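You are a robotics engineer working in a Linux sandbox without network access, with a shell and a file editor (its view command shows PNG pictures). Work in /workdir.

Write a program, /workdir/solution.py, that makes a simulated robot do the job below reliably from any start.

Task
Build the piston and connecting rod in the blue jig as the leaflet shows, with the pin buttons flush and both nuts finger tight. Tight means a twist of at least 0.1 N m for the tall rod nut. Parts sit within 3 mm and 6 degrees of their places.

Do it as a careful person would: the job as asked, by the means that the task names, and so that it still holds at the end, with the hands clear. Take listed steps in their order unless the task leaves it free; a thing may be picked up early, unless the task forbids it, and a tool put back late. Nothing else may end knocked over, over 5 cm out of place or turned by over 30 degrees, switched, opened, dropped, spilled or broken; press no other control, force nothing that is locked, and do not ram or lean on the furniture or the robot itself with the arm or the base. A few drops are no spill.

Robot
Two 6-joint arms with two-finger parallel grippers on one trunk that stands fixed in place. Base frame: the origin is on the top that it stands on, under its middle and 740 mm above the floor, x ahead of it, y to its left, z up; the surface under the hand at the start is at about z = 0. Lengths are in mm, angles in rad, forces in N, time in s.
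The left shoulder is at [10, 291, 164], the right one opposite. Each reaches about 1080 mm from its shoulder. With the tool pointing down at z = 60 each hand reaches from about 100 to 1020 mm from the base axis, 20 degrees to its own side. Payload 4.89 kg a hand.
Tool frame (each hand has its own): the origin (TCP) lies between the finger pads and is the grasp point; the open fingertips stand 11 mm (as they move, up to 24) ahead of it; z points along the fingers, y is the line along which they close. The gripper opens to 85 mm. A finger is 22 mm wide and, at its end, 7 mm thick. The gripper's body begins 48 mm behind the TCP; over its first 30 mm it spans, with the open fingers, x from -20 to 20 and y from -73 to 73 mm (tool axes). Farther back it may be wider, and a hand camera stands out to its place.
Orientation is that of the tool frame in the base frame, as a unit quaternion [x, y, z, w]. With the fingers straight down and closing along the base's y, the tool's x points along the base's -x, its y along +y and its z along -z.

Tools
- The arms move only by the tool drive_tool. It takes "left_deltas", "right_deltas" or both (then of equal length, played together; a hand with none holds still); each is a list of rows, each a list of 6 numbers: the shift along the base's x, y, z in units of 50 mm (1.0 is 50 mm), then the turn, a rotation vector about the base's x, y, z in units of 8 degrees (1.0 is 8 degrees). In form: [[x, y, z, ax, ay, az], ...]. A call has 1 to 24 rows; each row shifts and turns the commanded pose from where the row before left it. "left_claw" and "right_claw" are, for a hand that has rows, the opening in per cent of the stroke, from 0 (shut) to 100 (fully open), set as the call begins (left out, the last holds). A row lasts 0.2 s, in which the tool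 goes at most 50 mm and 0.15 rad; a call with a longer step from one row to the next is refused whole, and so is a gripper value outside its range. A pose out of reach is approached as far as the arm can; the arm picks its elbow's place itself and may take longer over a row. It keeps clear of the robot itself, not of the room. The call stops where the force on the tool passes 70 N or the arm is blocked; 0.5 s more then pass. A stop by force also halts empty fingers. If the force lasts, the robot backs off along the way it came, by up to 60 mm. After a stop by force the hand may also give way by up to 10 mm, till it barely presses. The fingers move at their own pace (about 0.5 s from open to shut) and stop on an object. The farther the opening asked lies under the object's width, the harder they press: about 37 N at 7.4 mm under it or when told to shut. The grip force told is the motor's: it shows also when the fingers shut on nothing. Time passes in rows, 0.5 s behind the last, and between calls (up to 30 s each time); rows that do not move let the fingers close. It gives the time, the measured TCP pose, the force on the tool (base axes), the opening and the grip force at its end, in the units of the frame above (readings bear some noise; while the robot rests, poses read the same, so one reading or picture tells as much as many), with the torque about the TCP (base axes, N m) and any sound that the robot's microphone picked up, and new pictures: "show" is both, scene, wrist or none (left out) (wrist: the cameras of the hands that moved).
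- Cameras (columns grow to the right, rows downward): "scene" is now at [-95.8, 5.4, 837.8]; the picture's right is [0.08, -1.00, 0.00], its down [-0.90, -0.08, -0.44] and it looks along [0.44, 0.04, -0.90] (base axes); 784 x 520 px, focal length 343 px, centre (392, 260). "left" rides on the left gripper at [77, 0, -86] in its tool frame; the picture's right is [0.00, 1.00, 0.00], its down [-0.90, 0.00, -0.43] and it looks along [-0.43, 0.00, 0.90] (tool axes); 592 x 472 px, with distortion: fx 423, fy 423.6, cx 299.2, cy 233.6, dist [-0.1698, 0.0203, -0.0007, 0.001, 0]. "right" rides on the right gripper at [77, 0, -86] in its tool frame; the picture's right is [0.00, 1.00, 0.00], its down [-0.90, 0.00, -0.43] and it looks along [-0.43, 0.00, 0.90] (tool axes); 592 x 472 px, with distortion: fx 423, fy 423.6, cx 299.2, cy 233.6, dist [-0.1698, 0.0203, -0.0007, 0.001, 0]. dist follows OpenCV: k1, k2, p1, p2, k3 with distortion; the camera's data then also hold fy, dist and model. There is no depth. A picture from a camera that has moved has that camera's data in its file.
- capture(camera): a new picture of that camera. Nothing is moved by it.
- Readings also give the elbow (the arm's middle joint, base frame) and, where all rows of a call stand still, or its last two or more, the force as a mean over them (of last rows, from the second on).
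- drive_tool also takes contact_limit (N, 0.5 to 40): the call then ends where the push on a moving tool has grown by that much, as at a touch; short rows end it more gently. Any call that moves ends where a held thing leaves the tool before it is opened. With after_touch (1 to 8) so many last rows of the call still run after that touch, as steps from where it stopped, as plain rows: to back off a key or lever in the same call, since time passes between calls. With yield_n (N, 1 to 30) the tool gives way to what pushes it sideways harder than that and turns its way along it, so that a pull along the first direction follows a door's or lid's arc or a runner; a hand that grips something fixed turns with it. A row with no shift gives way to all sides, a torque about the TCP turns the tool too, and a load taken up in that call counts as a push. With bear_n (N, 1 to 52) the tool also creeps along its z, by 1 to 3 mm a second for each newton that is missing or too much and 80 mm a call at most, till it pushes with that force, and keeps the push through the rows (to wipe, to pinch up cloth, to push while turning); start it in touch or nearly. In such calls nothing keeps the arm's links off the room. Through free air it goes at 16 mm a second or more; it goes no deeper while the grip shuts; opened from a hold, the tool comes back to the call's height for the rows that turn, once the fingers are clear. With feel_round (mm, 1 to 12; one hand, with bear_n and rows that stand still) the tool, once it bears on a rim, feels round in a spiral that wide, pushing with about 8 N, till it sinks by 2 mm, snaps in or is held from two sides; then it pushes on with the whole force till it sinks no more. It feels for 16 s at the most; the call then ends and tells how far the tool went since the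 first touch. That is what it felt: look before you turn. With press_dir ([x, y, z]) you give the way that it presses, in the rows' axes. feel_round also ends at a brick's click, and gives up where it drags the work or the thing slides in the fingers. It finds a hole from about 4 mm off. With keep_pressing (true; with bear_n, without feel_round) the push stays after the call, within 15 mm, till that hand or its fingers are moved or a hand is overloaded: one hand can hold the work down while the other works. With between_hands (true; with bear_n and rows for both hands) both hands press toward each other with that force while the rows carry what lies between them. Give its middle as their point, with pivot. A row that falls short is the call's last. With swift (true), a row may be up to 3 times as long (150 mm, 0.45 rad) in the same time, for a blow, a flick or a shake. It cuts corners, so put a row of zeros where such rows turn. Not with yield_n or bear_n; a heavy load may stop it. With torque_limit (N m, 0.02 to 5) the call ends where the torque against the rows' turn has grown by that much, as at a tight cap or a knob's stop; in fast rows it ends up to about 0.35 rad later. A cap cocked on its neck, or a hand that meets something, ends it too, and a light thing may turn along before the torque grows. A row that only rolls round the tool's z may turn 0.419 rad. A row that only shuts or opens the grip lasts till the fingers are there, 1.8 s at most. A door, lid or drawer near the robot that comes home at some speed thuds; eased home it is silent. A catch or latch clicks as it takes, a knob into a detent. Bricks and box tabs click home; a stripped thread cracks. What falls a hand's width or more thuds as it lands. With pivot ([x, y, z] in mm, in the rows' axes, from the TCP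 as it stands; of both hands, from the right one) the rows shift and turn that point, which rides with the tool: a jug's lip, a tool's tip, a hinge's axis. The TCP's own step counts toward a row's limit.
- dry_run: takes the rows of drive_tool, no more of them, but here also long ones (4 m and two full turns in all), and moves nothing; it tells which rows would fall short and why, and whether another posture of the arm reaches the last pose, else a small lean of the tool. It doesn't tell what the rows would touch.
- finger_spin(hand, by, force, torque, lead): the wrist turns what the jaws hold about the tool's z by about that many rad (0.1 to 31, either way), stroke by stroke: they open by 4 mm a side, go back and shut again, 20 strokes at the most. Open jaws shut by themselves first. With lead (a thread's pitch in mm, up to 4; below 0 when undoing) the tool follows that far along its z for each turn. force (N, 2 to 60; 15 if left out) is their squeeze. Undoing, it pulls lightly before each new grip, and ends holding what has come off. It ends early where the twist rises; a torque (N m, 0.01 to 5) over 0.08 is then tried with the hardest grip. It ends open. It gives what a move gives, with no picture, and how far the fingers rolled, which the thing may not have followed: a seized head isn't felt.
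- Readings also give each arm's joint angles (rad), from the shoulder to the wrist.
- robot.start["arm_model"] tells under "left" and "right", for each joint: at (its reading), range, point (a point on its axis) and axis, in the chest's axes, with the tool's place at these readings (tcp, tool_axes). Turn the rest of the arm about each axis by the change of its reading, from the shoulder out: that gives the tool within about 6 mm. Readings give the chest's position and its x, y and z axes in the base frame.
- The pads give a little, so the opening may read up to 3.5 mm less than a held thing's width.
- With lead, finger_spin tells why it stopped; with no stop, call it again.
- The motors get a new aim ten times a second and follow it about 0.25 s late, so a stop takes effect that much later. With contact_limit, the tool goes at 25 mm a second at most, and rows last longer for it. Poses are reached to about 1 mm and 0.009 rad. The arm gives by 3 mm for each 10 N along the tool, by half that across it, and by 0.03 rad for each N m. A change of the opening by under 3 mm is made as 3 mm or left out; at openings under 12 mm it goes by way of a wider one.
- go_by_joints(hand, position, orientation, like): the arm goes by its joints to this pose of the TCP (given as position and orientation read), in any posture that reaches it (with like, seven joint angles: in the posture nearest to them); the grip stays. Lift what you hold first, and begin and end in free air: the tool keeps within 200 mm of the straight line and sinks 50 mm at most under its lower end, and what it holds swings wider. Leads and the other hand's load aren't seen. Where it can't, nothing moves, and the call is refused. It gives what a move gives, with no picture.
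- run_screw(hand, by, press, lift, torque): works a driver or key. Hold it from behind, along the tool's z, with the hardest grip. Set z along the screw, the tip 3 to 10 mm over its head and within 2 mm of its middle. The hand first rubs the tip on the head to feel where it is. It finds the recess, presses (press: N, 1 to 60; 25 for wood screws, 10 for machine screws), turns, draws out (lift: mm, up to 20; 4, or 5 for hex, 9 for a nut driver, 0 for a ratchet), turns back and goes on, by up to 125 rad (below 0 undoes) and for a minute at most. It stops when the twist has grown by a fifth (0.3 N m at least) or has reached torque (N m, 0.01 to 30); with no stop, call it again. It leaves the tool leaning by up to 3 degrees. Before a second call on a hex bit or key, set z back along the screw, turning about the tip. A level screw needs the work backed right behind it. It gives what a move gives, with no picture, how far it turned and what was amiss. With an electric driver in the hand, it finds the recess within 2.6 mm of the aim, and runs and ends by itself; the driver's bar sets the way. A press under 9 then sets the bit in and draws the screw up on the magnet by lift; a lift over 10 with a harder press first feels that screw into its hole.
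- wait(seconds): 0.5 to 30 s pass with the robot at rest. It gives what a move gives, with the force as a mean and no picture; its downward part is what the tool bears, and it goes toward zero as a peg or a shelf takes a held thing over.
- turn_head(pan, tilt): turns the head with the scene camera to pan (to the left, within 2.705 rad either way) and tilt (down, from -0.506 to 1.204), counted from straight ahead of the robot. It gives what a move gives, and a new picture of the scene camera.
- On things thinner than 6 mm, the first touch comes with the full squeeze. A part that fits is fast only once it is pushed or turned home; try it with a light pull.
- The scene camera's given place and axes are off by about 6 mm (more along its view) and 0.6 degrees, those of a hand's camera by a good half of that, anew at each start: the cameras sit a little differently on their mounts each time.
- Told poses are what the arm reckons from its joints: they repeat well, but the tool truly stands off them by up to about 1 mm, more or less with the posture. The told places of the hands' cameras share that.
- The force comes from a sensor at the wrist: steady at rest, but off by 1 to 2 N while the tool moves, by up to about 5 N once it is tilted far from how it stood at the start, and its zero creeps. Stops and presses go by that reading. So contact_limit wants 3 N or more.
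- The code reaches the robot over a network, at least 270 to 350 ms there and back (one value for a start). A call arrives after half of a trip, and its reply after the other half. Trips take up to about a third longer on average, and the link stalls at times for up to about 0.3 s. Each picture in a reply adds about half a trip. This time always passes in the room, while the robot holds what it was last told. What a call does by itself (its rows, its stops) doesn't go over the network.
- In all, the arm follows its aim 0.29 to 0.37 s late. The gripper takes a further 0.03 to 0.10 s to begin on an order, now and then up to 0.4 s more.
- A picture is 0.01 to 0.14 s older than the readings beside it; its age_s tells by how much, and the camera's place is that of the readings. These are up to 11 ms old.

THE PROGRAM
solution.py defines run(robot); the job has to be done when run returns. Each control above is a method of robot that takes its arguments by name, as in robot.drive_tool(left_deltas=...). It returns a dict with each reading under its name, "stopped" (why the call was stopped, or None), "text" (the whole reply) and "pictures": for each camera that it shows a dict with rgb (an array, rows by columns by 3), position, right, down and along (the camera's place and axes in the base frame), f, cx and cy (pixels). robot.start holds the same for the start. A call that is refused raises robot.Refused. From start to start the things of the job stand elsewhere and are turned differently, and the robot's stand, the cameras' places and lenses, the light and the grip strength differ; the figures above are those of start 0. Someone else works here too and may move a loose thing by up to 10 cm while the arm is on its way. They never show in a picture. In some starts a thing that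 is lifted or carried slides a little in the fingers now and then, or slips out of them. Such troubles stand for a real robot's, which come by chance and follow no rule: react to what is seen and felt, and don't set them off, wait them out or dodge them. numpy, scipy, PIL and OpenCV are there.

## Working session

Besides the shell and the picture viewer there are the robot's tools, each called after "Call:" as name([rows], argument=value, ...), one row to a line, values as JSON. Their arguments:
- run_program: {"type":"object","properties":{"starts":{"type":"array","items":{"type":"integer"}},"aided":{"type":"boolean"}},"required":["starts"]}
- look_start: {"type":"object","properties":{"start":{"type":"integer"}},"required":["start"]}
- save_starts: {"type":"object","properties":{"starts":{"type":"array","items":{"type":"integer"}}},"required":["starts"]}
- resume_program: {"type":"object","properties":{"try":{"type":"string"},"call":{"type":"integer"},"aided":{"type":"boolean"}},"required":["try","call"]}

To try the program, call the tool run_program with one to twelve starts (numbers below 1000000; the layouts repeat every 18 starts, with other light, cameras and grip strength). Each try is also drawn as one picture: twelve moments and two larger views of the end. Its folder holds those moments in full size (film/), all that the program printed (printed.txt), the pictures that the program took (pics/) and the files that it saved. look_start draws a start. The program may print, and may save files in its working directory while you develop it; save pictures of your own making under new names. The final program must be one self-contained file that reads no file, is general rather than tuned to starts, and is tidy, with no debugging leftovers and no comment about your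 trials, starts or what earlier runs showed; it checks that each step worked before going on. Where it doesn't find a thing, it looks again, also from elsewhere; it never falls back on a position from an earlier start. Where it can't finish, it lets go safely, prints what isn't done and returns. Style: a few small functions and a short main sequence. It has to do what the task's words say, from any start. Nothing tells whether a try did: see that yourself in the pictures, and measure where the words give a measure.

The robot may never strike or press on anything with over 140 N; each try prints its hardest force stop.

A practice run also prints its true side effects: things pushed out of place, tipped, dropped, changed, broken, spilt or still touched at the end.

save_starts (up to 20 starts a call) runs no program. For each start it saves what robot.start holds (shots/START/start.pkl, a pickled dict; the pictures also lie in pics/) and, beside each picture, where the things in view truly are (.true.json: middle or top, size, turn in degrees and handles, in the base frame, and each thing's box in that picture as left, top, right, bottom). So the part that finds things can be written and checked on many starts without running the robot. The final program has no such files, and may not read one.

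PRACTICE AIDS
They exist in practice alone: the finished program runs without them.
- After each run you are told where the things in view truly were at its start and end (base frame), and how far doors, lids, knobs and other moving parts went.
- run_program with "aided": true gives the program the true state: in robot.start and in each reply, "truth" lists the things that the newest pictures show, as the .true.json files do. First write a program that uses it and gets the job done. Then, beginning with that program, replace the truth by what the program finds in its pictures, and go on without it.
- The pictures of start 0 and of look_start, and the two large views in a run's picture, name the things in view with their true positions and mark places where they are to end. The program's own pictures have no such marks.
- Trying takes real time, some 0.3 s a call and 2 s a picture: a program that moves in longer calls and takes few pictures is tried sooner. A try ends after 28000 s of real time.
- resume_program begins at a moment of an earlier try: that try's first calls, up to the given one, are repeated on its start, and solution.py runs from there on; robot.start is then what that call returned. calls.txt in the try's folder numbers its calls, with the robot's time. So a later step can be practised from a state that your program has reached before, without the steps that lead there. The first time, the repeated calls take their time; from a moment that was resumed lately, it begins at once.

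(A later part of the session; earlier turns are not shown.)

```bash
cd /workdir; cat src/30_vision.py src/35_search.py
```

```text
# ---------------------------------------------------------------- pictures

class View:
    """A picture with its camera; `blind` holds triangles of what stands before the scene."""

    def __init__(self, picture):
        u, _, vt = np.linalg.svd(np.array([picture["right"], picture["down"], picture["along"]]).T)
        self.pose = self.told = frame(picture["position"], u @ vt)
        self.focus = np.array([picture["f"], picture.get("fy", picture["f"])])
        self.centre = np.array([picture["cx"], picture["cy"]]) - 0.5
        self.lens = np.array(picture.get("dist", np.zeros(5)), float)
        self.image = cv2.GaussianBlur(np.asarray(picture["rgb"], np.float32), (0, 0), 0.7)
        self.blind, self.field = np.zeros((0, 3, 3)), None

    @property
    def eye(self):
        return self.pose[:3, 3]

    def project(self, points):
        q = (points - self.eye) @ self.pose[:3, :3]
        x = q[..., :2] / np.maximum(q[..., 2:], 1.0)
        r2 = np.minimum((x * x).sum(-1, keepdims=True), 2.0)
        k1, k2, skew = self.lens[0], self.lens[1], self.lens[[3, 2]]
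        return (x * (1 + k1 * r2 + k2 * r2 * r2 + 2 * (x @ skew)[..., None]) + r2 * skew) * self.focus + self.centre

    def on_level(self, pixels, z):
        """The points at height z that these pixels look at."""
        flat = (np.asarray(pixels, float).reshape(-1, 1, 2) - self.centre) / self.focus
        flat = cv2.undistortPointsIter(flat, np.eye(3), self.lens, None, None, (3, 20, 1e-8))[:, 0]
        rays = np.c_[flat, np.ones(len(flat))] @ self.pose[:3, :3].T
        return self.eye + rays * (z - self.eye[2]) / np.minimum(rays[:, 2:], -0.05)

    def frames(self, points, margin=3):
        pixels = self.project(points)
        inside = (pixels > margin) & (pixels < np.array(self.image.shape[1::-1]) - 1 - margin)
        return inside.all(-1) & ((points - self.eye) @ self.pose[:3, 2] > 20)

    def sample(self, pixels):
        pixels = pixels.astype(np.float32)
        return cv2.remap(self.image, pixels[..., 0], pixels[..., 1], cv2.INTER_LINEAR,
                         borderMode=cv2.BORDER_REPLICATE)


def hidden(eye, points, triangles):
    """Which of the points lie behind one of the triangles."""
    a, b, c = (triangles - eye).astype(np.float32).transpose(1, 0, 2)
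    rays = (points - eye - 0.6 * unit(points - eye)).astype(np.float32)
    volume = (np.cross(a, b) * c).sum(1)
    solid = abs(volume) > 1e-2
    sides = np.array([(np.cross(p, q)[solid] / volume[solid, None]).T for p, q in ((a, b), (b, c), (c, a))])
    shares = (some @ sides for some in np.array_split(rays, 1 + len(rays) // 50))
    return np.concatenate([((np.minimum(np.minimum(u, v), w) > 0) & (u + v + w > 1)).any(1) for u, v, w in shares])


def outline(view, solid, cover=Shape(), gap=3.0):
    """Points on the edges of a solid that the view shows, `gap` pixels apart, and their directions."""
    a, b, n1, n2 = solid.edges.transpose(1, 0, 2)
    front1, front2 = ((view.eye - a) * n1).sum(1) > 0, ((view.eye - a) * n2).sum(1) > 0
    shown = np.where(solid.sharp, front1 | front2, front1 != front2)
    a, b = a[shown], b[shown]
    length = np.clip(norm(view.project(a) - view.project(b), axis=1), 1e-6, 700)
    ends = np.r_[0, np.cumsum(length)]
    marks = np.arange(gap / 2, ends[-1], gap)
    edge = np.searchsorted(ends, marks) - 1
    points = a[edge] + (b - a)[edge] * ((marks - ends[edge]) / length[edge])[:, None]
    keep = view.frames(points)
    keep[keep] = ~hidden(view.eye, points[keep], np.r_[solid.triangles, cover.triangles, view.blind])
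    return points[keep], unit(b - a)[edge[keep]]


def across(view, points, directions):
    """The pixels of points on edges, and the edges' normals in the picture."""
    pixels = view.project(points)
    return pixels, unit(view.project(points + 0.2 * directions) - pixels)[:, ::-1] * (1, -1)


def edge_offsets(view, pixels, normals, reach):
    """How far along each normal the likeliest edge in the picture lies, and how clear it is (0 to 1)."""
    span = np.arange(-reach - 1.5, reach + 1.51, 0.5)
    line = pixels[:, None] + normals[:, None] * span[:, None]
    profile = sum(view.sample(line + normals[:, None, ::-1] * (k, -k)) for k in (-1.5, 0, 1.5)) / 3
    slope = norm(profile[:, 2:] - profile[:, :-2], axis=2)
    low, mid, high, span = slope[:, :-2], slope[:, 1:-1], slope[:, 2:], span[2:-2]
    merit = (mid >= low) * (mid > high) * np.sqrt(mid) * np.exp(-0.5 * (span / (0.6 * reach)) ** 2)
    best = np.arange(len(pixels)), merit.argmax(1)
    low, mid, high = low[best], mid[best], high[best]
    offsets = span[best[1]] + np.clip(0.25 * (low - high) / np.minimum(low + high - 2 * mid, -1e-6), -0.5, 0.5)
    return offsets, np.clip((mid - 2) / 8, 0, 1) * (merit[best] > 0)


def edge_support(view, points, directions, shifts):
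    """For each of the shifts, how many of these edge points it lays on edges in the picture."""
    if len(points) == 0:
        return np.zeros(len(shifts))
    normals = 2 * across(view, points, directions)[1]
    pixels = view.project(points + shifts[:, None])
    return np.clip(norm(view.sample(pixels + normals) - view.sample(pixels - normals), axis=2) / 20, 0, 1).sum(1)


def slid(shape, pose, views, cover, axes, span):
    """The pose, shifted along two axes to where the shape fits best."""
    shifts = np.mgrid[-span:span:21j, -span:span:21j].reshape(2, -1).T @ axes
    support = sum(edge_support(view, *outline(view, shape.at(pose), cover, 5), shifts) for view in views)
    return shift(*shifts[np.argmax((support + 1) * (1 - 0.1 * norm(shifts, axis=1) / span))]) @ pose


def edge_equations(view, points, directions, pivot, reach):
    """For a twist about `pivot`: how it moves edge points in the picture, how far they should go, and weights."""
    if len(points) < 3:
        return np.zeros((0, 6)), np.zeros(0), np.zeros(0)
    pixels, normals = across(view, points, directions)
    local = apply(inv(pivot), points)
    slopes = [((view.project(apply(pivot @ twist(0.01 * e), local)) - pixels) * normals).sum(1) / 0.01
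              for e in np.eye(6)]
    return (np.array(slopes).T,) + edge_offsets(view, pixels, normals, reach)


def solve_robustly(slopes, offsets, weights, reach, spread, so_far):
    """The step that best closes the offsets, heeding outliers little and the total's expected spread."""
    stiffness = 1 / np.maximum(spread, 1e-4) ** 2
    step = np.zeros(len(spread))
    for _ in range(6):
        w = 0.3 * weights / (1 + ((offsets - slopes @ step) / (0.3 * reach)) ** 2) ** 2
        step = np.linalg.solve(slopes.T @ (slopes * w[:, None]) + np.diag(stiffness),
                               slopes.T @ (w * offsets) - stiffness * so_far)
    return step


def fit(shape, pose, views, spread, cover=Shape(), reaches=(5, 4, 3, 2, 2), pivot=np.eye(4)):
    """Moves a shape onto the edges in the views; `spread` is how far each twist about `pivot` may go.

    Gives the pose and the share of the shape's edges that the views bear out."""
    total = np.zeros(6)
    for reach in reaches:
        solid = shape.at(pose)
        rows = [edge_equations(view, *outline(view, solid, cover), pose @ pivot, reach) for view in views]
        slopes, offsets, weights = (np.concatenate(part) for part in zip(*rows))
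        if len(offsets) < 10:
            return pose, 0.0
        step = solve_robustly(slopes, offsets, weights, reach, np.array(spread, float), total)
        pose, total = pose @ pivot @ twist(step) @ inv(pivot), total + step
    return pose, weights[abs(offsets - slopes @ step) < 1].sum() / (len(weights) + 10)


def refit(shape, pose, views, spread, cover, pivot, axes, span):
    """Fits a shape where it is expected, unless it fits clearly better after a shift along the two axes."""
    here, there = (fit(shape, start, views, spread, cover, pivot=pivot)
                   for start in (pose, slid(shape, pose, views, cover, axes, span)))
    return there if there[1] > here[1] + 0.05 else here


# ---------------------------------------------------------------- finding things

UPRIGHT, ON_END, OVERTURNED = np.eye(4), turn("x", 90), turn("x", 180)

# The ways in which a thing can rest, each with the turn about z after which it looks the same.
RESTS = {
    "jig": [(UPRIGHT, 180)], "rack": [(UPRIGHT, 180)],
    "pin board": [(UPRIGHT, 360)], "bearing board": [(UPRIGHT, 360)],
    "piston": [(UPRIGHT, 180), (OVERTURNED, 1), (ON_END, 360), (turn("y", 90), 360)],
    "rod": [(turn("x", 89), 360)],
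    "pin": [(UPRIGHT, 180), (ON_END, 1)],
    "button": [(ON_END, 1), (turn("x", -14), 360)],
    "shell": [(UPRIGHT, 180), (OVERTURNED, 180), (ON_END, 360)],
    "gauge": [(UPRIGHT, 180), (ON_END, 1)],
    "cap": [(UPRIGHT, 180), (OVERTURNED, 180), (ON_END, 360)],
    "nut": [(UPRIGHT, 60), (OVERTURNED, 1), (turn("x", 98), 360)],
}
FLAT, LEANING, LEVEL = (5, 5, 1, 0.01, 0.01, 8), (5, 5, 4, 8, 8, 8), np.eye(3)[:2]
FIXTURES = ("jig", "leaflet", "rack", "pin board", "bearing board")
FEET = sum((lathe([(radius, 0), (radius, 100)]).at(shift(x, y)) for x, y, radius in
            ((0, 0, 50), (60, 420, 95), (60, -420, 95))), Shape())
BENCH = np.array([[-330.0, -560.0], [760.0, 560.0]])
NO_EDGE = (127, 127, 0)


def middle(shape):
    return (shape.triangles.min((0, 1)) + shape.triangles.max((0, 1))) / 2


def resting(shape, attitude):
    """The pose of a shape that lies in this attitude on z = 0, with its middle over the origin."""
    points = apply(attitude, shape.triangles.reshape(-1, 3))
    return shift(*-(points.min(0) + points.max(0))[:2] / 2, -points[:, 2].min()) @ attitude


def edge_field(view):
    """A view's edges on a map of the table round the camera's foot: doubled direction times clarity; sight."""
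    coarse = np.mgrid[-395:396:10, -395:396:10, 0:1].T[0] * view.eye[2] / 300 + view.eye * (1, 1, 0)
    points = coarse.reshape(-1, 3)
    seen = (view.frames(points) & ~hidden(view.eye, points, view.blind)).reshape(80, 80, 1)
    fine = cv2.resize(np.dstack([view.project(coarse), seen]).astype(np.float32), (800, 800))
    picture, seen = view.sample(fine[..., :2]), fine[..., 2] > 0.95
    gx, gy = (cv2.Sobel(picture, cv2.CV_32F, *axis, scale=1 / 8) for axis in ((1, 0), (0, 1)))
    cosine, sine = (gx * gx - gy * gy).sum(2), (2 * gx * gy).sum(2)
    power = np.hypot(cosine, sine) + 1e-6
    clarity = np.clip((np.sqrt(power) - 2) / 7, 0, 1) * seen / power
    return (127 * np.dstack([cosine * clarity, sine * clarity, seen])).astype(np.int8)


def height_map(solid):
    """Gives a function that tells how high the solid stands over points of the table."""
    top = np.zeros((np.ptp(BENCH, axis=0)[::-1] / 2).astype(int), np.float32)
    for corners in solid.triangles[np.argsort(solid.triangles[..., 2].max(1))]:
        cv2.fillConvexPoly(top, np.round((corners[:, :2] - BENCH[0]) / 2).astype(np.int32), corners[:, 2].max())

    def height_at(points):
        cells = np.clip(np.round((points[..., :2] - BENCH[0]) / 2).astype(int), 0, np.array(top.shape[::-1]) - 1)
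        return top[cells[..., 1], cells[..., 0]]
    return height_at


class Chart:
    """A grid over a part of the table, on which the edges of all views are laid at any level."""

    def __init__(self, views, corners, cell):
        self.origin, self.cell = corners[0], cell
        self.size = tuple(int(n) for n in (corners[1] - corners[0]) / cell)
        self.fields, self.levels = [], {}
        for view in views:
            view.field = edge_field(view) if view.field is None else view.field
            side = int(800 / max(300 * cell / view.eye[2], 1))
            field = cv2.resize(view.field.astype(np.float32) / 127, (side, side), interpolation=cv2.INTER_AREA)
            field = cv2.GaussianBlur(field, (0, 0), 0.4 if side == 800 else 0.7)
            field[..., :2] /= np.maximum(np.hypot(field[..., :1], field[..., 1:2]), min(side / 640, 1))
            self.fields.append((view.eye, np.round(127 * field + NO_EDGE).astype(np.uint8)))

    def edges_at(self, z):
        if z not in self.levels:
            total = np.zeros(self.size[::-1] + (3,), np.float32)
            for eye, field in self.fields:
                scale = len(field) * 0.375 / max(eye[2] - z, 1)
                onto = np.c_[np.eye(2) * scale * self.cell, (self.origin - eye[:2]) * scale + (len(field) - 1) / 2]
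                total += cv2.warpAffine(field, onto, self.size, flags=cv2.INTER_LINEAR | cv2.WARP_INVERSE_MAP,
                                        borderValue=NO_EDGE)
            total -= np.float32(NO_EDGE) * len(self.fields)
            self.levels[z] = [np.pad(total[..., k] / (total[..., 2] + 50), 40) for k in (0, 1)]
        return self.levels[z]

    def match(self, points, directions):
        """How well edges at these points are borne out, with the origin over each cell."""
        score = np.zeros(self.size[::-1], np.float32)
        for point, angle in zip(points, 2 * np.arctan2(directions[:, 1], directions[:, 0])):
            x, y = np.round(point[:2] / self.cell).astype(int) + 40
            level = round(point[2] / (2 * self.cell)) * 2 * self.cell
            for edges, share in zip(self.edges_at(level), (-np.cos(angle), -np.sin(angle))):
                cv2.scaleAdd(edges[y:y + self.size[1], x:x + self.size[0]], share / len(points), score, score)
        return score


def top_view(solid, cell):
    """Points on the level edges that a solid shows from above, and their directions."""
    above = View(dict(rgb=np.zeros((200, 200)), position=(0, 0, 3000), right=(1, 0, 0), down=(0, -1, 0),
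                      along=(0, 0, -1), f=3000 / cell, cx=100, cy=100))
    points, directions = outline(above, solid, gap=1.2)
    level = np.flatnonzero(abs(directions[:, 2]) < 0.5)
    level = level[::1 + len(level) // 70]
    return points[level], directions[level]


def likely_poses(shape, rests, floors, views, ground, corners):
    """The poses at which a resting shape fits the views' edges best, where the ground leaves room for it.

    Each comes with a handicap, which is for lying in an unusual way."""
    radius = norm(np.ptp(shape.triangles, axis=(0, 1))[:2]) / 2
    chart = Chart(views, corners, np.clip(radius / 20, 1.5, 6))
    top, found = ground(chart.origin + chart.cell * np.indices(chart.size).T), []
    for (attitude, period), floor in product(rests, floors):
        room = cv2.erode(abs(top - floor), np.ones((3, 3))) < 4
        if not room.any():
            continue
        rest, handicap = shift(z=floor) @ resting(shape, attitude), 0.1 * (attitude is not rests[0][0])
        points, directions = top_view(shape.at(rest), chart.cell)
        turns = [turn("z", yaw) for yaw in np.arange(0, period, np.degrees(1.8 * chart.cell / radius))]
        best, which = np.zeros_like(top), np.zeros(top.shape, int)
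        for index, turned in enumerate(turns):
            score = chart.match(apply(turned, points), apply(turned, directions))
            which[score > best], best = index, np.maximum(best, score)
        best *= room
        for _ in range(5):
            _, score, _, cell = cv2.minMaxLoc(best)
            place = shift(*chart.origin + chart.cell * np.array(cell)) @ turns[which[cell[::-1]]]
            found.append((score - handicap / 2, place @ rest, handicap))
            cv2.circle(best, cell, 6, 0, -1)
    return [entry[1:] for entry in sorted(found, key=lambda entry: -entry[0])[:8] if entry[0] > 0.05]


def level_pivot(shape, pose):
    """The base's axes at the middle of a shape, in the shape's frame."""
    return frame(middle(shape), pose[:3, :3].T)


def fit_resting(shape, pose, views, cover, may_lean, span=6):
    """Fits a shape without tilting it, unless a lean fits clearly better."""
    pose, pivot = slid(shape, pose, views, cover, LEVEL, span), level_pivot(shape, pose)
    flat = fit(shape, pose, views, FLAT, cover, pivot=pivot)
    leaning = fit(shape, flat[0], views, LEANING, cover, (6, 5, 4, 3, 2, 2), pivot) if may_lean else flat
    return leaning if leaning[1] > flat[1] + 0.07 else flat


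def locate(name, shape, views, cover, corners=BENCH, haunts=(), refuted=()):
    """Where in the views a thing rests, among the things in `cover`, and how well it fits there.

    It may rest on the table, on a board or at one of its haunts, but not at a refuted place."""
    loose, ground = kind_of(name) not in FIXTURES, height_map(cover + FEET)

    def tried(pose, handicap, free=True):
        place = apply(pose, middle(shape))
        near = sorted((view for view in views if view.frames(place)), key=lambda view: norm(view.eye - place))[:5]
        pose, quality = fit_resting(shape, pose, near, cover, loose, 6 if loose else 16) if near else (pose, 0)
        afloat = apply(pose, shape.triangles)[..., 2].min() - ground(place)
        pose = shift(z=-afloat) @ pose if free and abs(afloat) < 2.5 else pose
        points = skin_at(name, pose)
        sunk = free and np.mean(np.maximum(points[:, 2], 0) < ground(points) - 3) > 0.15
        return 0 if sunk or any(norm(place - other) < 10 for other in refuted) else quality - handicap, pose, handicap, free

    guesses = likely_poses(shape, RESTS[kind_of(name)], (0, 11) if loose else (0,), views, ground, corners)
    found = [tried(*guess) for guess in guesses] + [tried(pose, 0, False) for pose in haunts]
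    for _, pose, *rest in sorted(found, key=lambda entry: -entry[0])[:2]:
        pivot = level_pivot(shape, pose)
        found += [tried(pose @ pivot @ turn("z", yaw) @ inv(pivot), *rest) for yaw in (-10, 0, 10, 180)]
    quality, pose = max(found, key=lambda entry: entry[0], default=(0, np.eye(4)))[:2]
    return pose, quality


def shows_brass(view, button):
    """Whether a close view is yellow where it should have a button's face."""
    face = apply(button, np.mgrid[-3:4, 0:1, -3:4].reshape(3, -1).T)
    red, green, blue = view.sample(view.project(face)[None])[0].T + 4
    note("brass", np.median(np.minimum(red, green) * green / (red * blue)))  # dev
    return view.frames(face).all() and np.median(np.minimum(red, green) * green / (red * blue)) > 1.4


def locate_leaflet(view):
    """The pose at which the leaflet's face is best seen as a white sheet on a darker ground."""
    def border(margin):
        u, v = 210 + margin, 153 + margin
        corners = np.array([(-u, -v), (u, -v), (u, v), (-u, v)])
        y, up = np.linspace(corners, np.roll(corners, 1, 0), 8, endpoint=False).reshape(-1, 2).T
        return np.c_[0.5 * up - 20, y, 0.866 * up + 132]

    places = np.mgrid[120:720:12, -300:300:12, 0:1].reshape(3, -1).T
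    best = np.eye(4), 0.0
    for yaw in np.r_[-30:31:3, 150:211:3]:
        inside, outside = (view.sample(view.project(apply(turn("z", yaw), border(margin) + places[:, None]))).min(2)
                           for margin in (-8, 14))
        score = np.clip((inside - outside) / 40, -1, 1).mean(1)
        if score.max() > best[1]:
            best = turn("z", yaw) @ shift(*places[score.argmax()]), score.max()
    return best[0]


def pad_edges(view):
    """Points on those edges of the finger pads that their own camera sees best, and their directions."""
    ends = np.array([(11, 6.5, -34), (11, 6.5, -4), (11, 1.4, -35), (11, 1.4, -4), (-11, 0, -34), (-11, 0, -4),
                     (11, 1.5, -3.7), (11, 6.5, -3.7), (11, 2, -37.6), (11, 6.5, -37.6), (-8, 0, 0), (8, 0, 0)])
    ends += (0, view.opening / 2, tip_reach(view.opening))
    ends = apply(view.tool, np.r_[ends, ends * (1, -1, 1)])
    return np.linspace(ends[::2], ends[1::2], 8).reshape(-1, 3), np.tile(unit(ends[1::2] - ends[::2]), (8, 1))


def calibrate(views, jig):
    """How a hand's camera sits off its told place, from its pads and the jig. Gives that and the jig's pose."""
    shifts = np.mgrid[-9:9:0.8, -9:9:0.8, -16:16:0.8].reshape(3, -1).T
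    support = sum(np.concatenate([edge_support(view, *pad_edges(view), some @ view.told[:3, :3].T)
                                  for some in np.array_split(shifts, 20)]) for view in views[:3])
    total, spread = np.r_[-shifts[support.argmax()], np.zeros(7)], np.array([4, 4, 4, 0.4, 0.4, 0.4, 20, 20, 3, 10])
    for view in views:
        view.pose = view.told @ twist(total[:6])
    jig = slid(SHAPES["jig"], shift(z=-jig[2, 3]) @ jig, views, Shape(), LEVEL, 15)
    for reach in (6, 5, 4, 3, 2, 2):
        rows = []
        for view in views:
            view.pose = view.told @ twist(total[:6])
            edges = outline(view, SHAPES["jig"].at(jig))
            slopes, offsets, weights = edge_equations(view, *edges, view.pose, reach)
            rows.append((np.c_[-slopes, edge_equations(view, *edges, jig, reach)[0][:, [0, 1, 2, 5]]], offsets, weights))
            slopes, offsets, weights = edge_equations(view, *pad_edges(view), view.pose, min(reach, 4))
            rows.append((np.c_[-slopes, np.zeros((len(slopes), 4))], offsets, weights))
        step = solve_robustly(*(np.concatenate(part) for part in zip(*rows)), reach, spread, total)
        total, jig = total + step, jig @ shift(*step[6:9]) @ turn("z", step[9])
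    return twist(total[:6]), jig
```

```bash
cd /workdir; cat src/40_arms.py src/50_find.py src/60_plan.py
```

```text
# ---------------------------------------------------------------- moving and looking

ROW_UNITS = np.array([50, 50, 50, 8, 8, 8])
ASIDE, FAR_ASIDE, PARKING_HEIGHT = 20, 120, 600


class Arm:
    """One arm, with what it was last told, what it holds and how its camera sits."""

    def __init__(self, robot, side):
        self.robot, self.side, self.reading = robot, side, robot.start
        self.bias, self.mount = np.eye(4), np.eye(4)
        self.aim, self.opening = self.pose, self.width
        self.holds = self.grip = self.exit = None
        self.busy = False

    @property
    def pose(self):
        axes = Rotation.from_quat(self.reading[self.side + "_orientation"]).as_matrix()
        return self.bias @ frame(self.reading[self.side + "_position"], axes)

    @property
    def width(self):
        return self.reading[self.side + "_width"]

    @property
    def parked(self):
        return posture_of(self.side, self.aim)[2] > PARKING_HEIGHT - 30

    @property
    def load(self):
        """The box about the held part, in the tool's frame."""
        if self.holds is None:
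            return None
        points = skin_at(self.holds, inv(self.grip))[:, :3]
        return np.c_[points.min(0) - 2, points.max(0) + 2].ravel()

    def rows(self, poses):
        steps = [step_between(a, b) / ROW_UNITS for a, b in zip([self.aim] + poses, poses)]
        return {self.side + "_deltas": np.array(steps).tolist()}

    def drive(self, poses, opening=None, **limits):
        """Plays one row for each pose. Gives the reason if the robot stopped."""
        self.opening = self.opening if opening is None else min(opening, WIDE_OPEN)
        claw = {self.side + "_claw": 100 * self.opening / WIDE_OPEN} if opening is not None else {}
        self.reading = self.robot.drive_tool(**self.rows(poses), **claw, **limits)
        miss = step_between(poses[-1], self.pose)
        lost = self.reading["stopped"] or norm(miss[:3]) > 3 or norm(miss[3:]) > 2
        self.aim = self.pose if lost else stepped(poses[-1], miss * (0 if limits else 0.5))
        watch(self, poses, limits)  # dev
        return self.reading["stopped"]

    def glide(self, poses, pace=45, **limits):
        """Moves through the poses on straight lines. Gives the reason if the robot stopped."""
        poses = [p for a, b in zip([self.aim] + poses, poses) for p in line(a, b, pace)]
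        while poses:
            poses = line(self.aim, poses[0], 49) + poses[1:]
            if self.drive(poses[:24], **limits):
                return self.reading["stopped"]
            poses = poses[24:]
        return None

    def move(self, poses, pace=45, **limits):
        """Glides to the last pose, or raises a setback."""
        stopped = self.glide(poses, pace, **limits)
        if stopped or apart(self.pose, poses[-1])[0] > 5:
            raise Setback(f"the {self.side} arm did not get there ({(stopped or 'it fell short')[:100]})")

    def settle(self, pose):
        for _ in range(3):
            if any(np.greater(apart(self.pose, pose), (0.6, 0.5))):
                self.move([pose], 10)

    def set_jaws(self, opening):
        self.drive([self.aim], opening)

    def back_off(self):
        """Leaves a tight place by the way that was noted on entering it."""
        if self.exit is not None:
            self.glide([frame(self.exit[:3, 3], self.aim[:3, :3])], 5, contact_limit=25)
        self.exit, self.busy = None, False

    def fault(self, poses):
        """Why the arm could not go through the poses, if so."""
        try:
            reply = self.robot.dry_run(**self.rows(poses))
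        except self.robot.Refused as refusal:
            return str(refusal)
        return None if "every row is in reach" in reply else reply["text"]


class Cell:
    """The two arms and what is known of the things about them."""

    def __init__(self, robot):
        self.robot = robot
        self.arms = [Arm(robot, side) for side in SIDES]
        self.things, self.last_seen = {}, {}
        self.kept, self.built = list(KEPT), []
        self.chance = np.random.default_rng(0)

    def parts_in(self, holder):
        return [name for name in self.kept if KEPT[name][0] == holder]

    def place(self, name, pose):
        self.things[name] = self.last_seen[name] = pose
        for part in self.parts_in(name):
            self.place(part, pose @ KEPT[part][1])

    def forget(self, name):
        self.kept = [part for part in self.kept if part != name]
        for thing in [name] + self.parts_in(name):
            self.things.pop(thing, None)

    def shape(self, name):
        """A thing's shape, with the parts that it keeps."""
        return sum((shape_of(part).at(KEPT[part][1]) for part in self.parts_in(name)), shape_of(name))

    def solid(self, names=None, without=()):
        """The known things, or some of them, as one shape."""
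        names = self.things if names is None else names
        return sum((shape_of(name).at(self.things[name]) for name in names if name not in without), Shape())

    def other(self, arm):
        return self.arms[arm is self.arms[0]]

    def free_arms(self):
        return [arm for arm in self.arms if not arm.busy and arm.holds is None]

    def parking(self, arm, swing):
        """Where a hand will be once it has been asked to swing aside."""
        now = posture_of(arm.side, arm.aim)[0]
        swing = min(swing, swing_limits(arm.side, arm.aim, self.things)[1] - 3)
        if arm.busy or arm.parked and now > swing - 3:
            return arm.aim
        return pose_of(arm.side, (max(swing, now), 330, PARKING_HEIGHT, 0, 0, 0))

    def room(self, arm, swing=FAR_ASIDE, without=()):
        """The room that an arm has once the other has swung aside; with no swing, the other stays."""
        other = self.other(arm)
        things = {name: pose for name, pose in self.things.items() if name not in without}
        return Room(arm.side, things, swing_limits(arm.side, arm.aim, things),
                    links(other.side, other.aim if swing is None else self.parking(other, swing)))

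    def look(self, arm):
        reply = self.robot.capture(camera=arm.side)
        view = View(reply["pictures"][arm.side])
        view.opening, view.tool = arm.width, arm.bias @ view.told @ inv(CAMERA)
        view.pose = arm.bias @ view.told @ arm.mount
        bars = [MAST] + links(arm.side, arm.pose)[:3] + links(self.other(arm).side, self.other(arm).pose)
        keep(view, arm, self, reply)  # dev
        fingers = finger_shape(arm.width).at(view.tool)
        view.blind = sum((bar(*link) for link in bars), SHAPES["stand"] + fingers).triangles
        return view


def cheapest(options, surcharge):
    """Yields options (cost, ...) by their cost plus a surcharge, of which it works out as few as it can."""
    waiting = []
    for index, (cost, *option) in enumerate(sorted(options, key=lambda option: option[0])):
        while waiting and waiting[0][0] <= cost:
            yield heapq.heappop(waiting)[2]
        cost += surcharge(*option) if cost < np.inf else 0
        if cost < np.inf:
            heapq.heappush(waiting, (cost, index, (cost, *option)))
    yield from (option for _, _, option in sorted(waiting))


def follow(arm, route, opening=None):
    """Goes up first, so that the corner is not cut and the jaws open in free air."""
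    if apart(arm.aim, route[0])[0] > 3:
        arm.move(route[:1])
    if opening is not None and opening != arm.opening:
        arm.set_jaws(opening)
    arm.move(route[1:])


def park(cell, arm, swing=ASIDE):
    goal = cell.parking(arm, swing)
    if goal is not arm.aim:
        route = cell.room(arm, None).route(arm.aim, goal, arm.width, arm.load)
        if route is None:
            arm.glide([shift(z=20) @ arm.aim], contact_limit=15)
            raise Setback(f"the {arm.side} arm has no way out")
        follow(arm, route)


def travel(cell, arm, goal, opening=None, then=()):
    """Takes the hand to the goal, provided that it can go on to the poses in `then`. Tells whether it did."""
    width = arm.width if opening is None else opening
    for swing in (ASIDE, FAR_ASIDE):
        room = cell.room(arm, swing)
        route = room.route(arm.aim, goal, width, arm.load)
        if route is None or any(room.clearance(pose, width) == -99 for pose in then):
            continue
        park(cell, cell.other(arm), swing)
        trial = route[:1] + route[-2:0:-(len(route) // 5 + 1)][::-1] + [goal]
        for pose in then:
            leg = across_to(arm.side, trial[-1], pose)
            trial += leg[::-max(len(leg) // 4 + 1, 6)][::-1]
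        fault = arm.fault(trial[:24])
        if fault is None:
            follow(arm, route, opening)
            return True
        note("fault", arm.side, fault[:150])  # dev
        if "other arm" not in fault:
            break
    return False


def look_at(cell, target, distance, yaw=None, slant=0, arms=None):
    """A picture of the target, taken as nearly as can be with the hand at this yaw and the sight at this slant."""
    def camera_stops(arm):
        room, roll = cell.room(arm), posture_of(arm.side, arm.aim)[5]
        for turned, slanted, farther in product(range(0, 360, 30), {slant, 0, 20, 35}, (0, 100)):
            sight = frame(target) @ turn("z", turned) @ turn("y", -slanted) @ shift(z=distance + farther)
            pose = sight @ turn("y", 15) @ DOWN @ frame(-CAMERA[:3, 3])
            change = abs(posture_of(arm.side, pose)[5] - roll) / 8 if yaw is None else abs(wrap(turned - yaw))
            yield change + abs(slanted - slant) + farther / 2 + effort(arm, target), arm, room, pose, sight[:3, 3]

    def blocked(arm, room, pose, eye):
        sight = np.c_[np.linspace(0.9 * target + 0.1 * eye, eye, 12), np.zeros(12)]
        free = (room.clearance(pose, WIDE_OPEN) > 22
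                and ball_gap(sight, np.r_[room.bounds, balls_along(links(arm.side, pose)[:3])]) > 10)
        return 100 * hidden(eye, target[None] + (0, 0, 8), cover)[0] if free else np.inf

    cover = (cell.solid() + SHAPES["stand"]).triangles
    stops = (stop for arm in arms or cell.free_arms() for stop in camera_stops(arm))
    for _, arm, _, pose, _ in islice(cheapest(stops, blocked), 12):
        if travel(cell, arm, pose, WIDE_OPEN):
            return [cell.look(arm)]
    return []


def effort(arm, place):
    """The cost of using this arm at this place: for coming out of its parking, and for reaching across."""
    return 30 * arm.parked + 0.2 * max(-place[1] * SIDES[arm.side], 0)


# ---------------------------------------------------------------- getting to know the bench

INNER_STOPS, OUTER_STOPS = (np.array([(390, y, 0), (110, y, 0), (110, -y, 0), (390, -y, 0)], float) for y in (110, 330))
CERTAIN, SURE, LIKELY = 0.55, 0.4, 0.22


def around(place, span):
    return np.clip(place[:2] + np.array([[-span], [span]]), *BENCH)


def tour(cell, stops, arms=None):
    return [view for stop in stops for view in look_at(cell, stop, 430, arms=arms)]


def searches(cell, name):
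    """Where to look for a thing next, and which part of the bench to search then: near its last place, then all."""
    if name in cell.last_seen:
        place = np.r_[np.clip(cell.last_seen[name][:2, 3], *BENCH), 0]
        yield [place], around(place, 140)
        yield [place + step for step in ((90, 90, 0), (-90, 90, 0), (-90, -90, 0), (90, -90, 0))], around(place, 260)
    yield np.r_[OUTER_STOPS[:2], INNER_STOPS, OUTER_STOPS[2:]], BENCH
    yield [np.array([x, y, 0.0]) for x, y in ((560, -330), (250, -220), (-120, -150), (-120, 150), (250, 220), (560, 330))], BENCH


def look_closely(cell, name, pose, views, haunts):
    """Locates a thing anew about a pose, in close views, which it adds to the others."""
    shape = cell.shape(name)
    place, distance = apply(pose, middle(shape)), 200 + np.ptp(shape.triangles, axis=(0, 1)).max()
    close = [view for yaw in (-60, 60) for view in look_at(cell, place, distance, yaw, 20)]
    views += close
    haunts = [haunt for haunt in haunts if apart(haunt, pose)[0] < 25]
    pose, quality = locate(name, shape, close, cell.solid(), around(place, 20), haunts)
    note("closely", name, pose, quality)  # dev
    return pose, quality * (kind_of(name) != "button" or any(shows_brass(view, pose) for view in close))


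def find(cell, name, views, haunts=()):
    """Finds a thing in the views or in new ones, which it adds to them. Unless it is certain, it looks closely."""
    shape = cell.shape(name)
    for stops, corners in chain([((), BENCH)] if views else [], searches(cell, name)):
        views += tour(cell, stops)
        refuted = []
        for _ in range(3):
            pose, quality = locate(name, shape, views, cell.solid(), corners, haunts, refuted)
            note("locate", name, pose, quality)  # dev
            if quality < LIKELY:
                break
            if quality < CERTAIN or len(stops):
                refuted.append(apply(pose, middle(shape)))
                pose, quality = look_closely(cell, name, pose, views, haunts)
            if quality > SURE:
                return cell.place(name, pose)
    raise Unfinished(f"the {name} was not found")


def set_up(cell, arm, views):
    """Finds how an arm's camera sits and how the arm errs, so that it sees the jig at its place on z = 0."""
    jig, new = cell.things["jig"], []
    for yaw, slant in ((-80, 30), (0, 10), (80, 30), (-150 * SIDES[arm.side], 20)):
        new += look_at(cell, jig[:3, 3] + (0, 0, 60), 360, yaw, slant, [arm])
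    mount, seen = calibrate(new, jig) if len(new) > 1 else (None, None)
    if mount is None or abs(seen[2, 3]) > 3 or fit(SHAPES["jig"], seen, new, [0.01] * 6, reaches=(2,))[1] < SURE:
        raise Setback(f"the {arm.side} camera does not agree with the jig")
    if views:
        cell.place("jig", shift(z=-seen[2, 3]) @ seen)
    arm.mount, arm.bias = mount, frame(cell.things["jig"][:3, 3] - seen[:3, 3])
    arm.aim = arm.bias @ arm.aim
    note("set up", arm.side, seen, arm.bias[:3, 3])  # dev
    for view in views + new:
        view.pose, view.field = arm.bias @ view.told @ mount, None
    return views + new


def find_jig(cell, arm):
    """Finds the jig roughly, with one arm. Gives the views."""
    views = []
    for stops in (INNER_STOPS, INNER_STOPS * (1, 0, 1) + (60, 0, 0)):
        views += tour(cell, stops * (1, SIDES[arm.side], 1), [arm])
        pose, quality = locate("jig", SHAPES["jig"], views, cell.solid(["leaflet"]))
        note("jig", pose, quality)  # dev
        if quality > LIKELY:
            cell.place("jig", pose)
            return views
    raise Unfinished("the jig was not found")


def survey(cell):
    """Finds all things. The arm that is turned farther inward begins, as the rack may stand by a shoulder."""
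    first, second = sorted(cell.arms, key=lambda arm: posture_of(arm.side, arm.aim)[0])
    for arm in cell.arms:
        arm.aim, arm.bias, arm.mount = inv(arm.bias) @ arm.aim, np.eye(4), np.eye(4)
    cell.things.clear()
    cell.place("leaflet", locate_leaflet(View(cell.robot.start["pictures"]["scene"])))
    park(cell, second)
    views = set_up(cell, first, find_jig(cell, first))
    second.busy = True
    find(cell, "rack", views)
    second.busy = False
    views += set_up(cell, second, [])
    views += tour(cell, OUTER_STOPS * (1, SIDES[second.side], 1))
    cell.place("leaflet", fit_resting(SHAPES["leaflet"], cell.things["leaflet"], views, Shape(), False, 20)[0])
    for name in ("bearing board", "pin board", "piston", "cap", "first nut", "second nut"):
        find(cell, name, views)
    jig = cell.things["jig"]
    if (inv(jig) @ cell.things["pin board"])[1, 3] > 0:
        cell.place("jig", jig @ turn("z", 180))
    return True


# ---------------------------------------------------------------- choosing grasps

# A grasp is the tool's pose in a part's frame, with the part's width there and the opening to come with.
Grasp = namedtuple("Grasp", "pose width opening cost")
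# A goal is a pose for a part, the way from there to where it sets out, and the things to take sight on.
Goal = namedtuple("Goal", "pose way guides cost")

UP = np.array([0.0, 0, 1])
HOVER, SPARE, MOST_TILT, SEATING_TILT = 40, 8, 56, 33
HALF_TURNS = [UPRIGHT, turn("z", 180)]
ROLLS = [turn("y", angle) for angle in range(0, 360, 30)]
ROUND_ABOUT = {"pin": 1, "button": 1, "gauge": 1, "nut": 2}
SYMMETRIES = {"piston": HALF_TURNS, "rod": HALF_TURNS, "shell": HALF_TURNS, "cap": HALF_TURNS, "button": ROLLS,
              "pin": [a @ b for a in HALF_TURNS for b in ROLLS], "gauge": [a @ b for a in HALF_TURNS for b in ROLLS],
              "nut": [turn("z", angle) for angle in range(0, 360, 60)]}


def pinch(point, yaw, width, depths, offsets=(0,), cost=0, lean=0, first=0):
    """Yields the grasps all round a closing line, which runs along y unless it is turned by `yaw` or `lean`.

    The tips go past the point by one of the depths (the deeper, the more sliding the grasp outlasts),
    and the pads are set off to the side by one of the offsets."""
    line = frame(point) @ turn("z", yaw) @ turn("x", lean) @ DOWN
    for swing, depth, offset, flip in product(np.arange(first, 360, 15), depths, offsets, HALF_TURNS):
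        pose = line @ turn("y", swing) @ shift(offset, 0, depth - tip_reach(width)) @ flip
        for spare, extra in ((14, 0), (7, 10)):
            yield Grasp(pose, width, min(width + spare, WIDE_OPEN), cost + extra + abs(offset) + 3 * (depths[0] - depth))


PINCHES = {
    "piston": [((0, 0, z), yaw, 56, (16, 8), (0,), abs(yaw) / 2) for z in (38, 12) for yaw in (0, -20, 20, -55, 55, 90)],
    "rod": [((0, 0, 12), 90, 64.8, (9,)), ((0, 0, -10), 90, 74, (3,), (0, -8, 8), 20)],
    "pin": [((0, -14.5, 0), 90, 14, (9,), (-7, 7)), ((0, -13, 0), 90, 14, (4,), (-7, 7), 20)],
    "button": [((0, 0.4, 0), 90, 14, (5,), (-8.5, 8.5), 0, 0, 7.5), ((0, 1, 0), 90, 14, (2.5,), (-8.5, 8.5), 20, 0, 7.5),
               ((0, 13, 0), 90, 7.6, (2,), (-7, 0, 7), 60)],
    "shell": [((x, 0, z), 0, 25.2, (9, 2.2), (0, -7, 7), abs(x)) for x, z in arc(20, 210, 330, 5)],
    "gauge": [((0, 0, 0), 0, 26, (5,)), ((0, -6, 0), 90, 33.4, (4,), (0, -7, 7), 30)],
    "cap": [((0, 0, 10), 90, 73.4, (7, 3), (0, -8, 8)), ((0, 0, 14), 90, 73.4, (3,), (-4, 4), 20),
            ((0, 0, 29), 0, 20, (4,), (0,), 10), ((0, 0, 31), 0, 20, (4,), (0, -7, 7), 18),
            ((0, 0, 25.1), 0, 19.3, (6,), (0,), 20, 90)],
    "nut": [((0, 0, 11.5), 0, 13, (7.5, 4), (0, -7, 7)), ((0, 0, 10), 90, 15, (3, 0), (0, -7, 7), 60),
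            ((0, 0, 11.5), 90, 15, (0,), (-3.5, 3.5), 70),
            *(((0, 0, 11.5), yaw, 14.4, (4, 1), (-7, 7), 80) for yaw in (-15, 15)),
            *(((0, 0, 10), yaw, 14, (0,), (-3, 3), 150, lean) for yaw in (-12, 12) for lean in (-2, 2))],
}


@cache
def grasps_of(kind):
    grasps = (grasp._replace(pose=same @ grasp.pose)
              for way in PINCHES[kind] for grasp in pinch(*way) for same in SYMMETRIES[kind])
    return list({(np.round(grasp.pose * 20).astype(int).tobytes(), grasp.opening): grasp for grasp in grasps}.values())


def variants(name, goals):
    """The goals in all turns in which the part looks the same."""
    return [goal._replace(pose=goal.pose @ same) for goal in goals for same in SYMMETRIES[kind_of(name)]]


def tilts(parts, grasps, most):
    """The tool's tilt for each pose of a part and each grasp; infinite if too much, or if a tip meets the table."""
    x, y, z, height = np.einsum("mi,nij->jmn", np.array(parts)[:, 2], [grasp.pose for grasp in grasps])
    width = np.array([grasp.width for grasp in grasps])
    lowest = height + z * tip_reach(width) - 11 * abs(x) - (width / 2 + 7.5) * abs(y)
    angles = np.degrees(np.arccos(np.clip(-z, -1, 1)))
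    return np.where((angles < most) & (lowest > -1), angles, np.inf)


def goal_costs(part, goals, grasps, slack=0):
    """For each goal and each grasp, the cost of taking a part there, leaving aside what is in the way."""
    most = [[slack + (SEATING_TILT if goal.guides else MOST_TILT)] for goal in goals]
    return (tilts([goal.pose for goal in goals], grasps, most)
            + [[goal.cost + 0.05 * apart(part, goal.pose)[1]] for goal in goals])


def taking_cost(room, cleared, tool, grasp, least):
    """The cost of a tight fit on the way down to a part, and with the jaws shut on it."""
    hover = tool @ shift(z=-HOVER)
    cost = room.crowding([tool, tool @ shift(z=-15), hover, shift(z=60) @ hover], grasp.opening, least)
    return cost + cleared.crowding([tool], grasp.width, least) if cost < np.inf else cost


def putting_cost(room, goal, grip, width, least=0.3):
    """The cost of a tight fit at a goal, and of a camera that looks against the way in."""
    tool = goal.pose @ grip
    way_in = [frame(share * goal.way) @ tool for share in (0, 1, 0.5, 0.2)]
    way_out = [tool, tool @ shift(z=-HOVER), shift(z=60) @ tool @ shift(z=-HOVER)]
    cost = room.crowding(way_in, width, least) + 30 * max(-tool[:2, 0] @ unit(goal.way)[:2], 0)
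    return cost + room.crowding(way_out, min(width + SPARE, WIDE_OPEN), least) if cost < np.inf else cost


def best_goals(room, goals, costs, grasp, least=0.3):
    """Yields the goals that a grasp serves, each with its whole cost, the best first."""
    options = [(costs[index], goals[index]) for index in np.argsort(costs)[:40]]
    return cheapest(options, lambda goal: putting_cost(room, goal, grasp.pose, grasp.width, least))


def plans(cell, name, goals, arms, least=0.3):
    """Yields arm, grasp and goal by which a part can be taken to a goal: the best first, and no two alike."""
    def surcharge(arm, grasp, costs):
        cost = taking_cost(*rooms[arm], part @ grasp.pose, grasp, least)
        if cost < np.inf:
            cost += next(best_goals(rooms[arm][1], goals, costs, grasp), [np.inf])[0] - costs.min()
        return cost

    part, goals, grasps = cell.things[name], variants(name, goals), grasps_of(kind_of(name))
    taking = [(tilt + grasp.cost, grasp) for tilt, grasp in zip(tilts([part], grasps, MOST_TILT)[0], grasps) if tilt < np.inf]
    putting = goal_costs(part, goals, [grasp for _, grasp in taking]).T if taking else []
    options = ((cost + costs.min() + effort(arm, part[:3, 3]), arm, grasp, costs)
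               for (cost, grasp), costs in zip(taking, putting) for arm in arms)
    rooms, offered = {arm: (cell.room(arm), cell.room(arm, without=[name])) for arm in arms}, set()
    for _, arm, grasp, costs in cheapest(options, surcharge):
        for _, goal in islice(best_goals(rooms[arm][1], goals, costs, grasp), 2):
            likeness = arm, np.round(np.array([part, goal.pose]) @ grasp.pose * (3, 3, 3, 0.02)).astype(int).tobytes()
            if likeness not in offered:
                offered.add(likeness)
                yield arm, grasp, goal


def placings(cell, arm, goals):
    """Yields the goals that the held part can be taken to, the best first."""
    goals, grasp = variants(arm.holds, goals), Grasp(arm.grip, arm.width, arm.width, 0)
    costs = goal_costs(arm.pose @ inv(arm.grip), goals, [grasp], slack=4)[:, 0]
    return (goal for _, goal in best_goals(cell.room(arm), goals, costs, grasp, -1))


def spare_goals(cell, name, final):
    """Places to set a part down at, in order to take it anew: the better, the more it lies as it finally shall.

    Their costs hold some chance, so that a second attempt differs from the first."""
    def tightness(points, radius):
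        free = cdist(points, taken[:, :points.shape[1]]).min(1) - radius
        return 2000 / np.clip(free, 0.1, 70)

    kind, shape = kind_of(name), shape_of(name)
    taken = np.concatenate([skin_at(*thing) for thing in cell.things.items() if thing[0] != name])
    spots = np.mgrid[150:411:20, -330:331:20].reshape(2, -1).T
    costs = tightness(spots, norm(np.ptp(shape.triangles, axis=(0, 1))) / 2) + 0.1 * norm(spots - (330, 0), axis=1)
    goals = []
    while costs.min() < 200 and len(goals) < 150:
        spot, cost = spots[costs.argmin()], costs.min()
        costs[norm(spots - spot, axis=1) < 90] = np.inf
        for (attitude, _), yaw in product(RESTS[kind], range(0, 360, 30)):
            pose = shift(*spot) @ turn("z", yaw) @ resting(shape, attitude)
            top = max(((pose @ same)[:3, :3] @ final.pose[2, :3] for same in SYMMETRIES[kind]), key=lambda v: v[2])
            next_hand = pose[:3, 3] + 130 * unit(top + UP)
            goals.append(Goal(pose, 25 * UP, [], cost + 2.5 * np.degrees(np.arccos(np.clip(top[2], -1, 1)))
                              + min(tightness(next_hand[None], 40)[0], 100) + cell.chance.uniform(0, 15)))
    if name in KEPT and kind != "button" and KEPT[name][0] in cell.things:
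        holder, seat = KEPT[name]
        goals.append(Goal(cell.things[holder] @ seat, (115 if kind == "rod" else 35) * UP, [holder], 30))
    return goals
```

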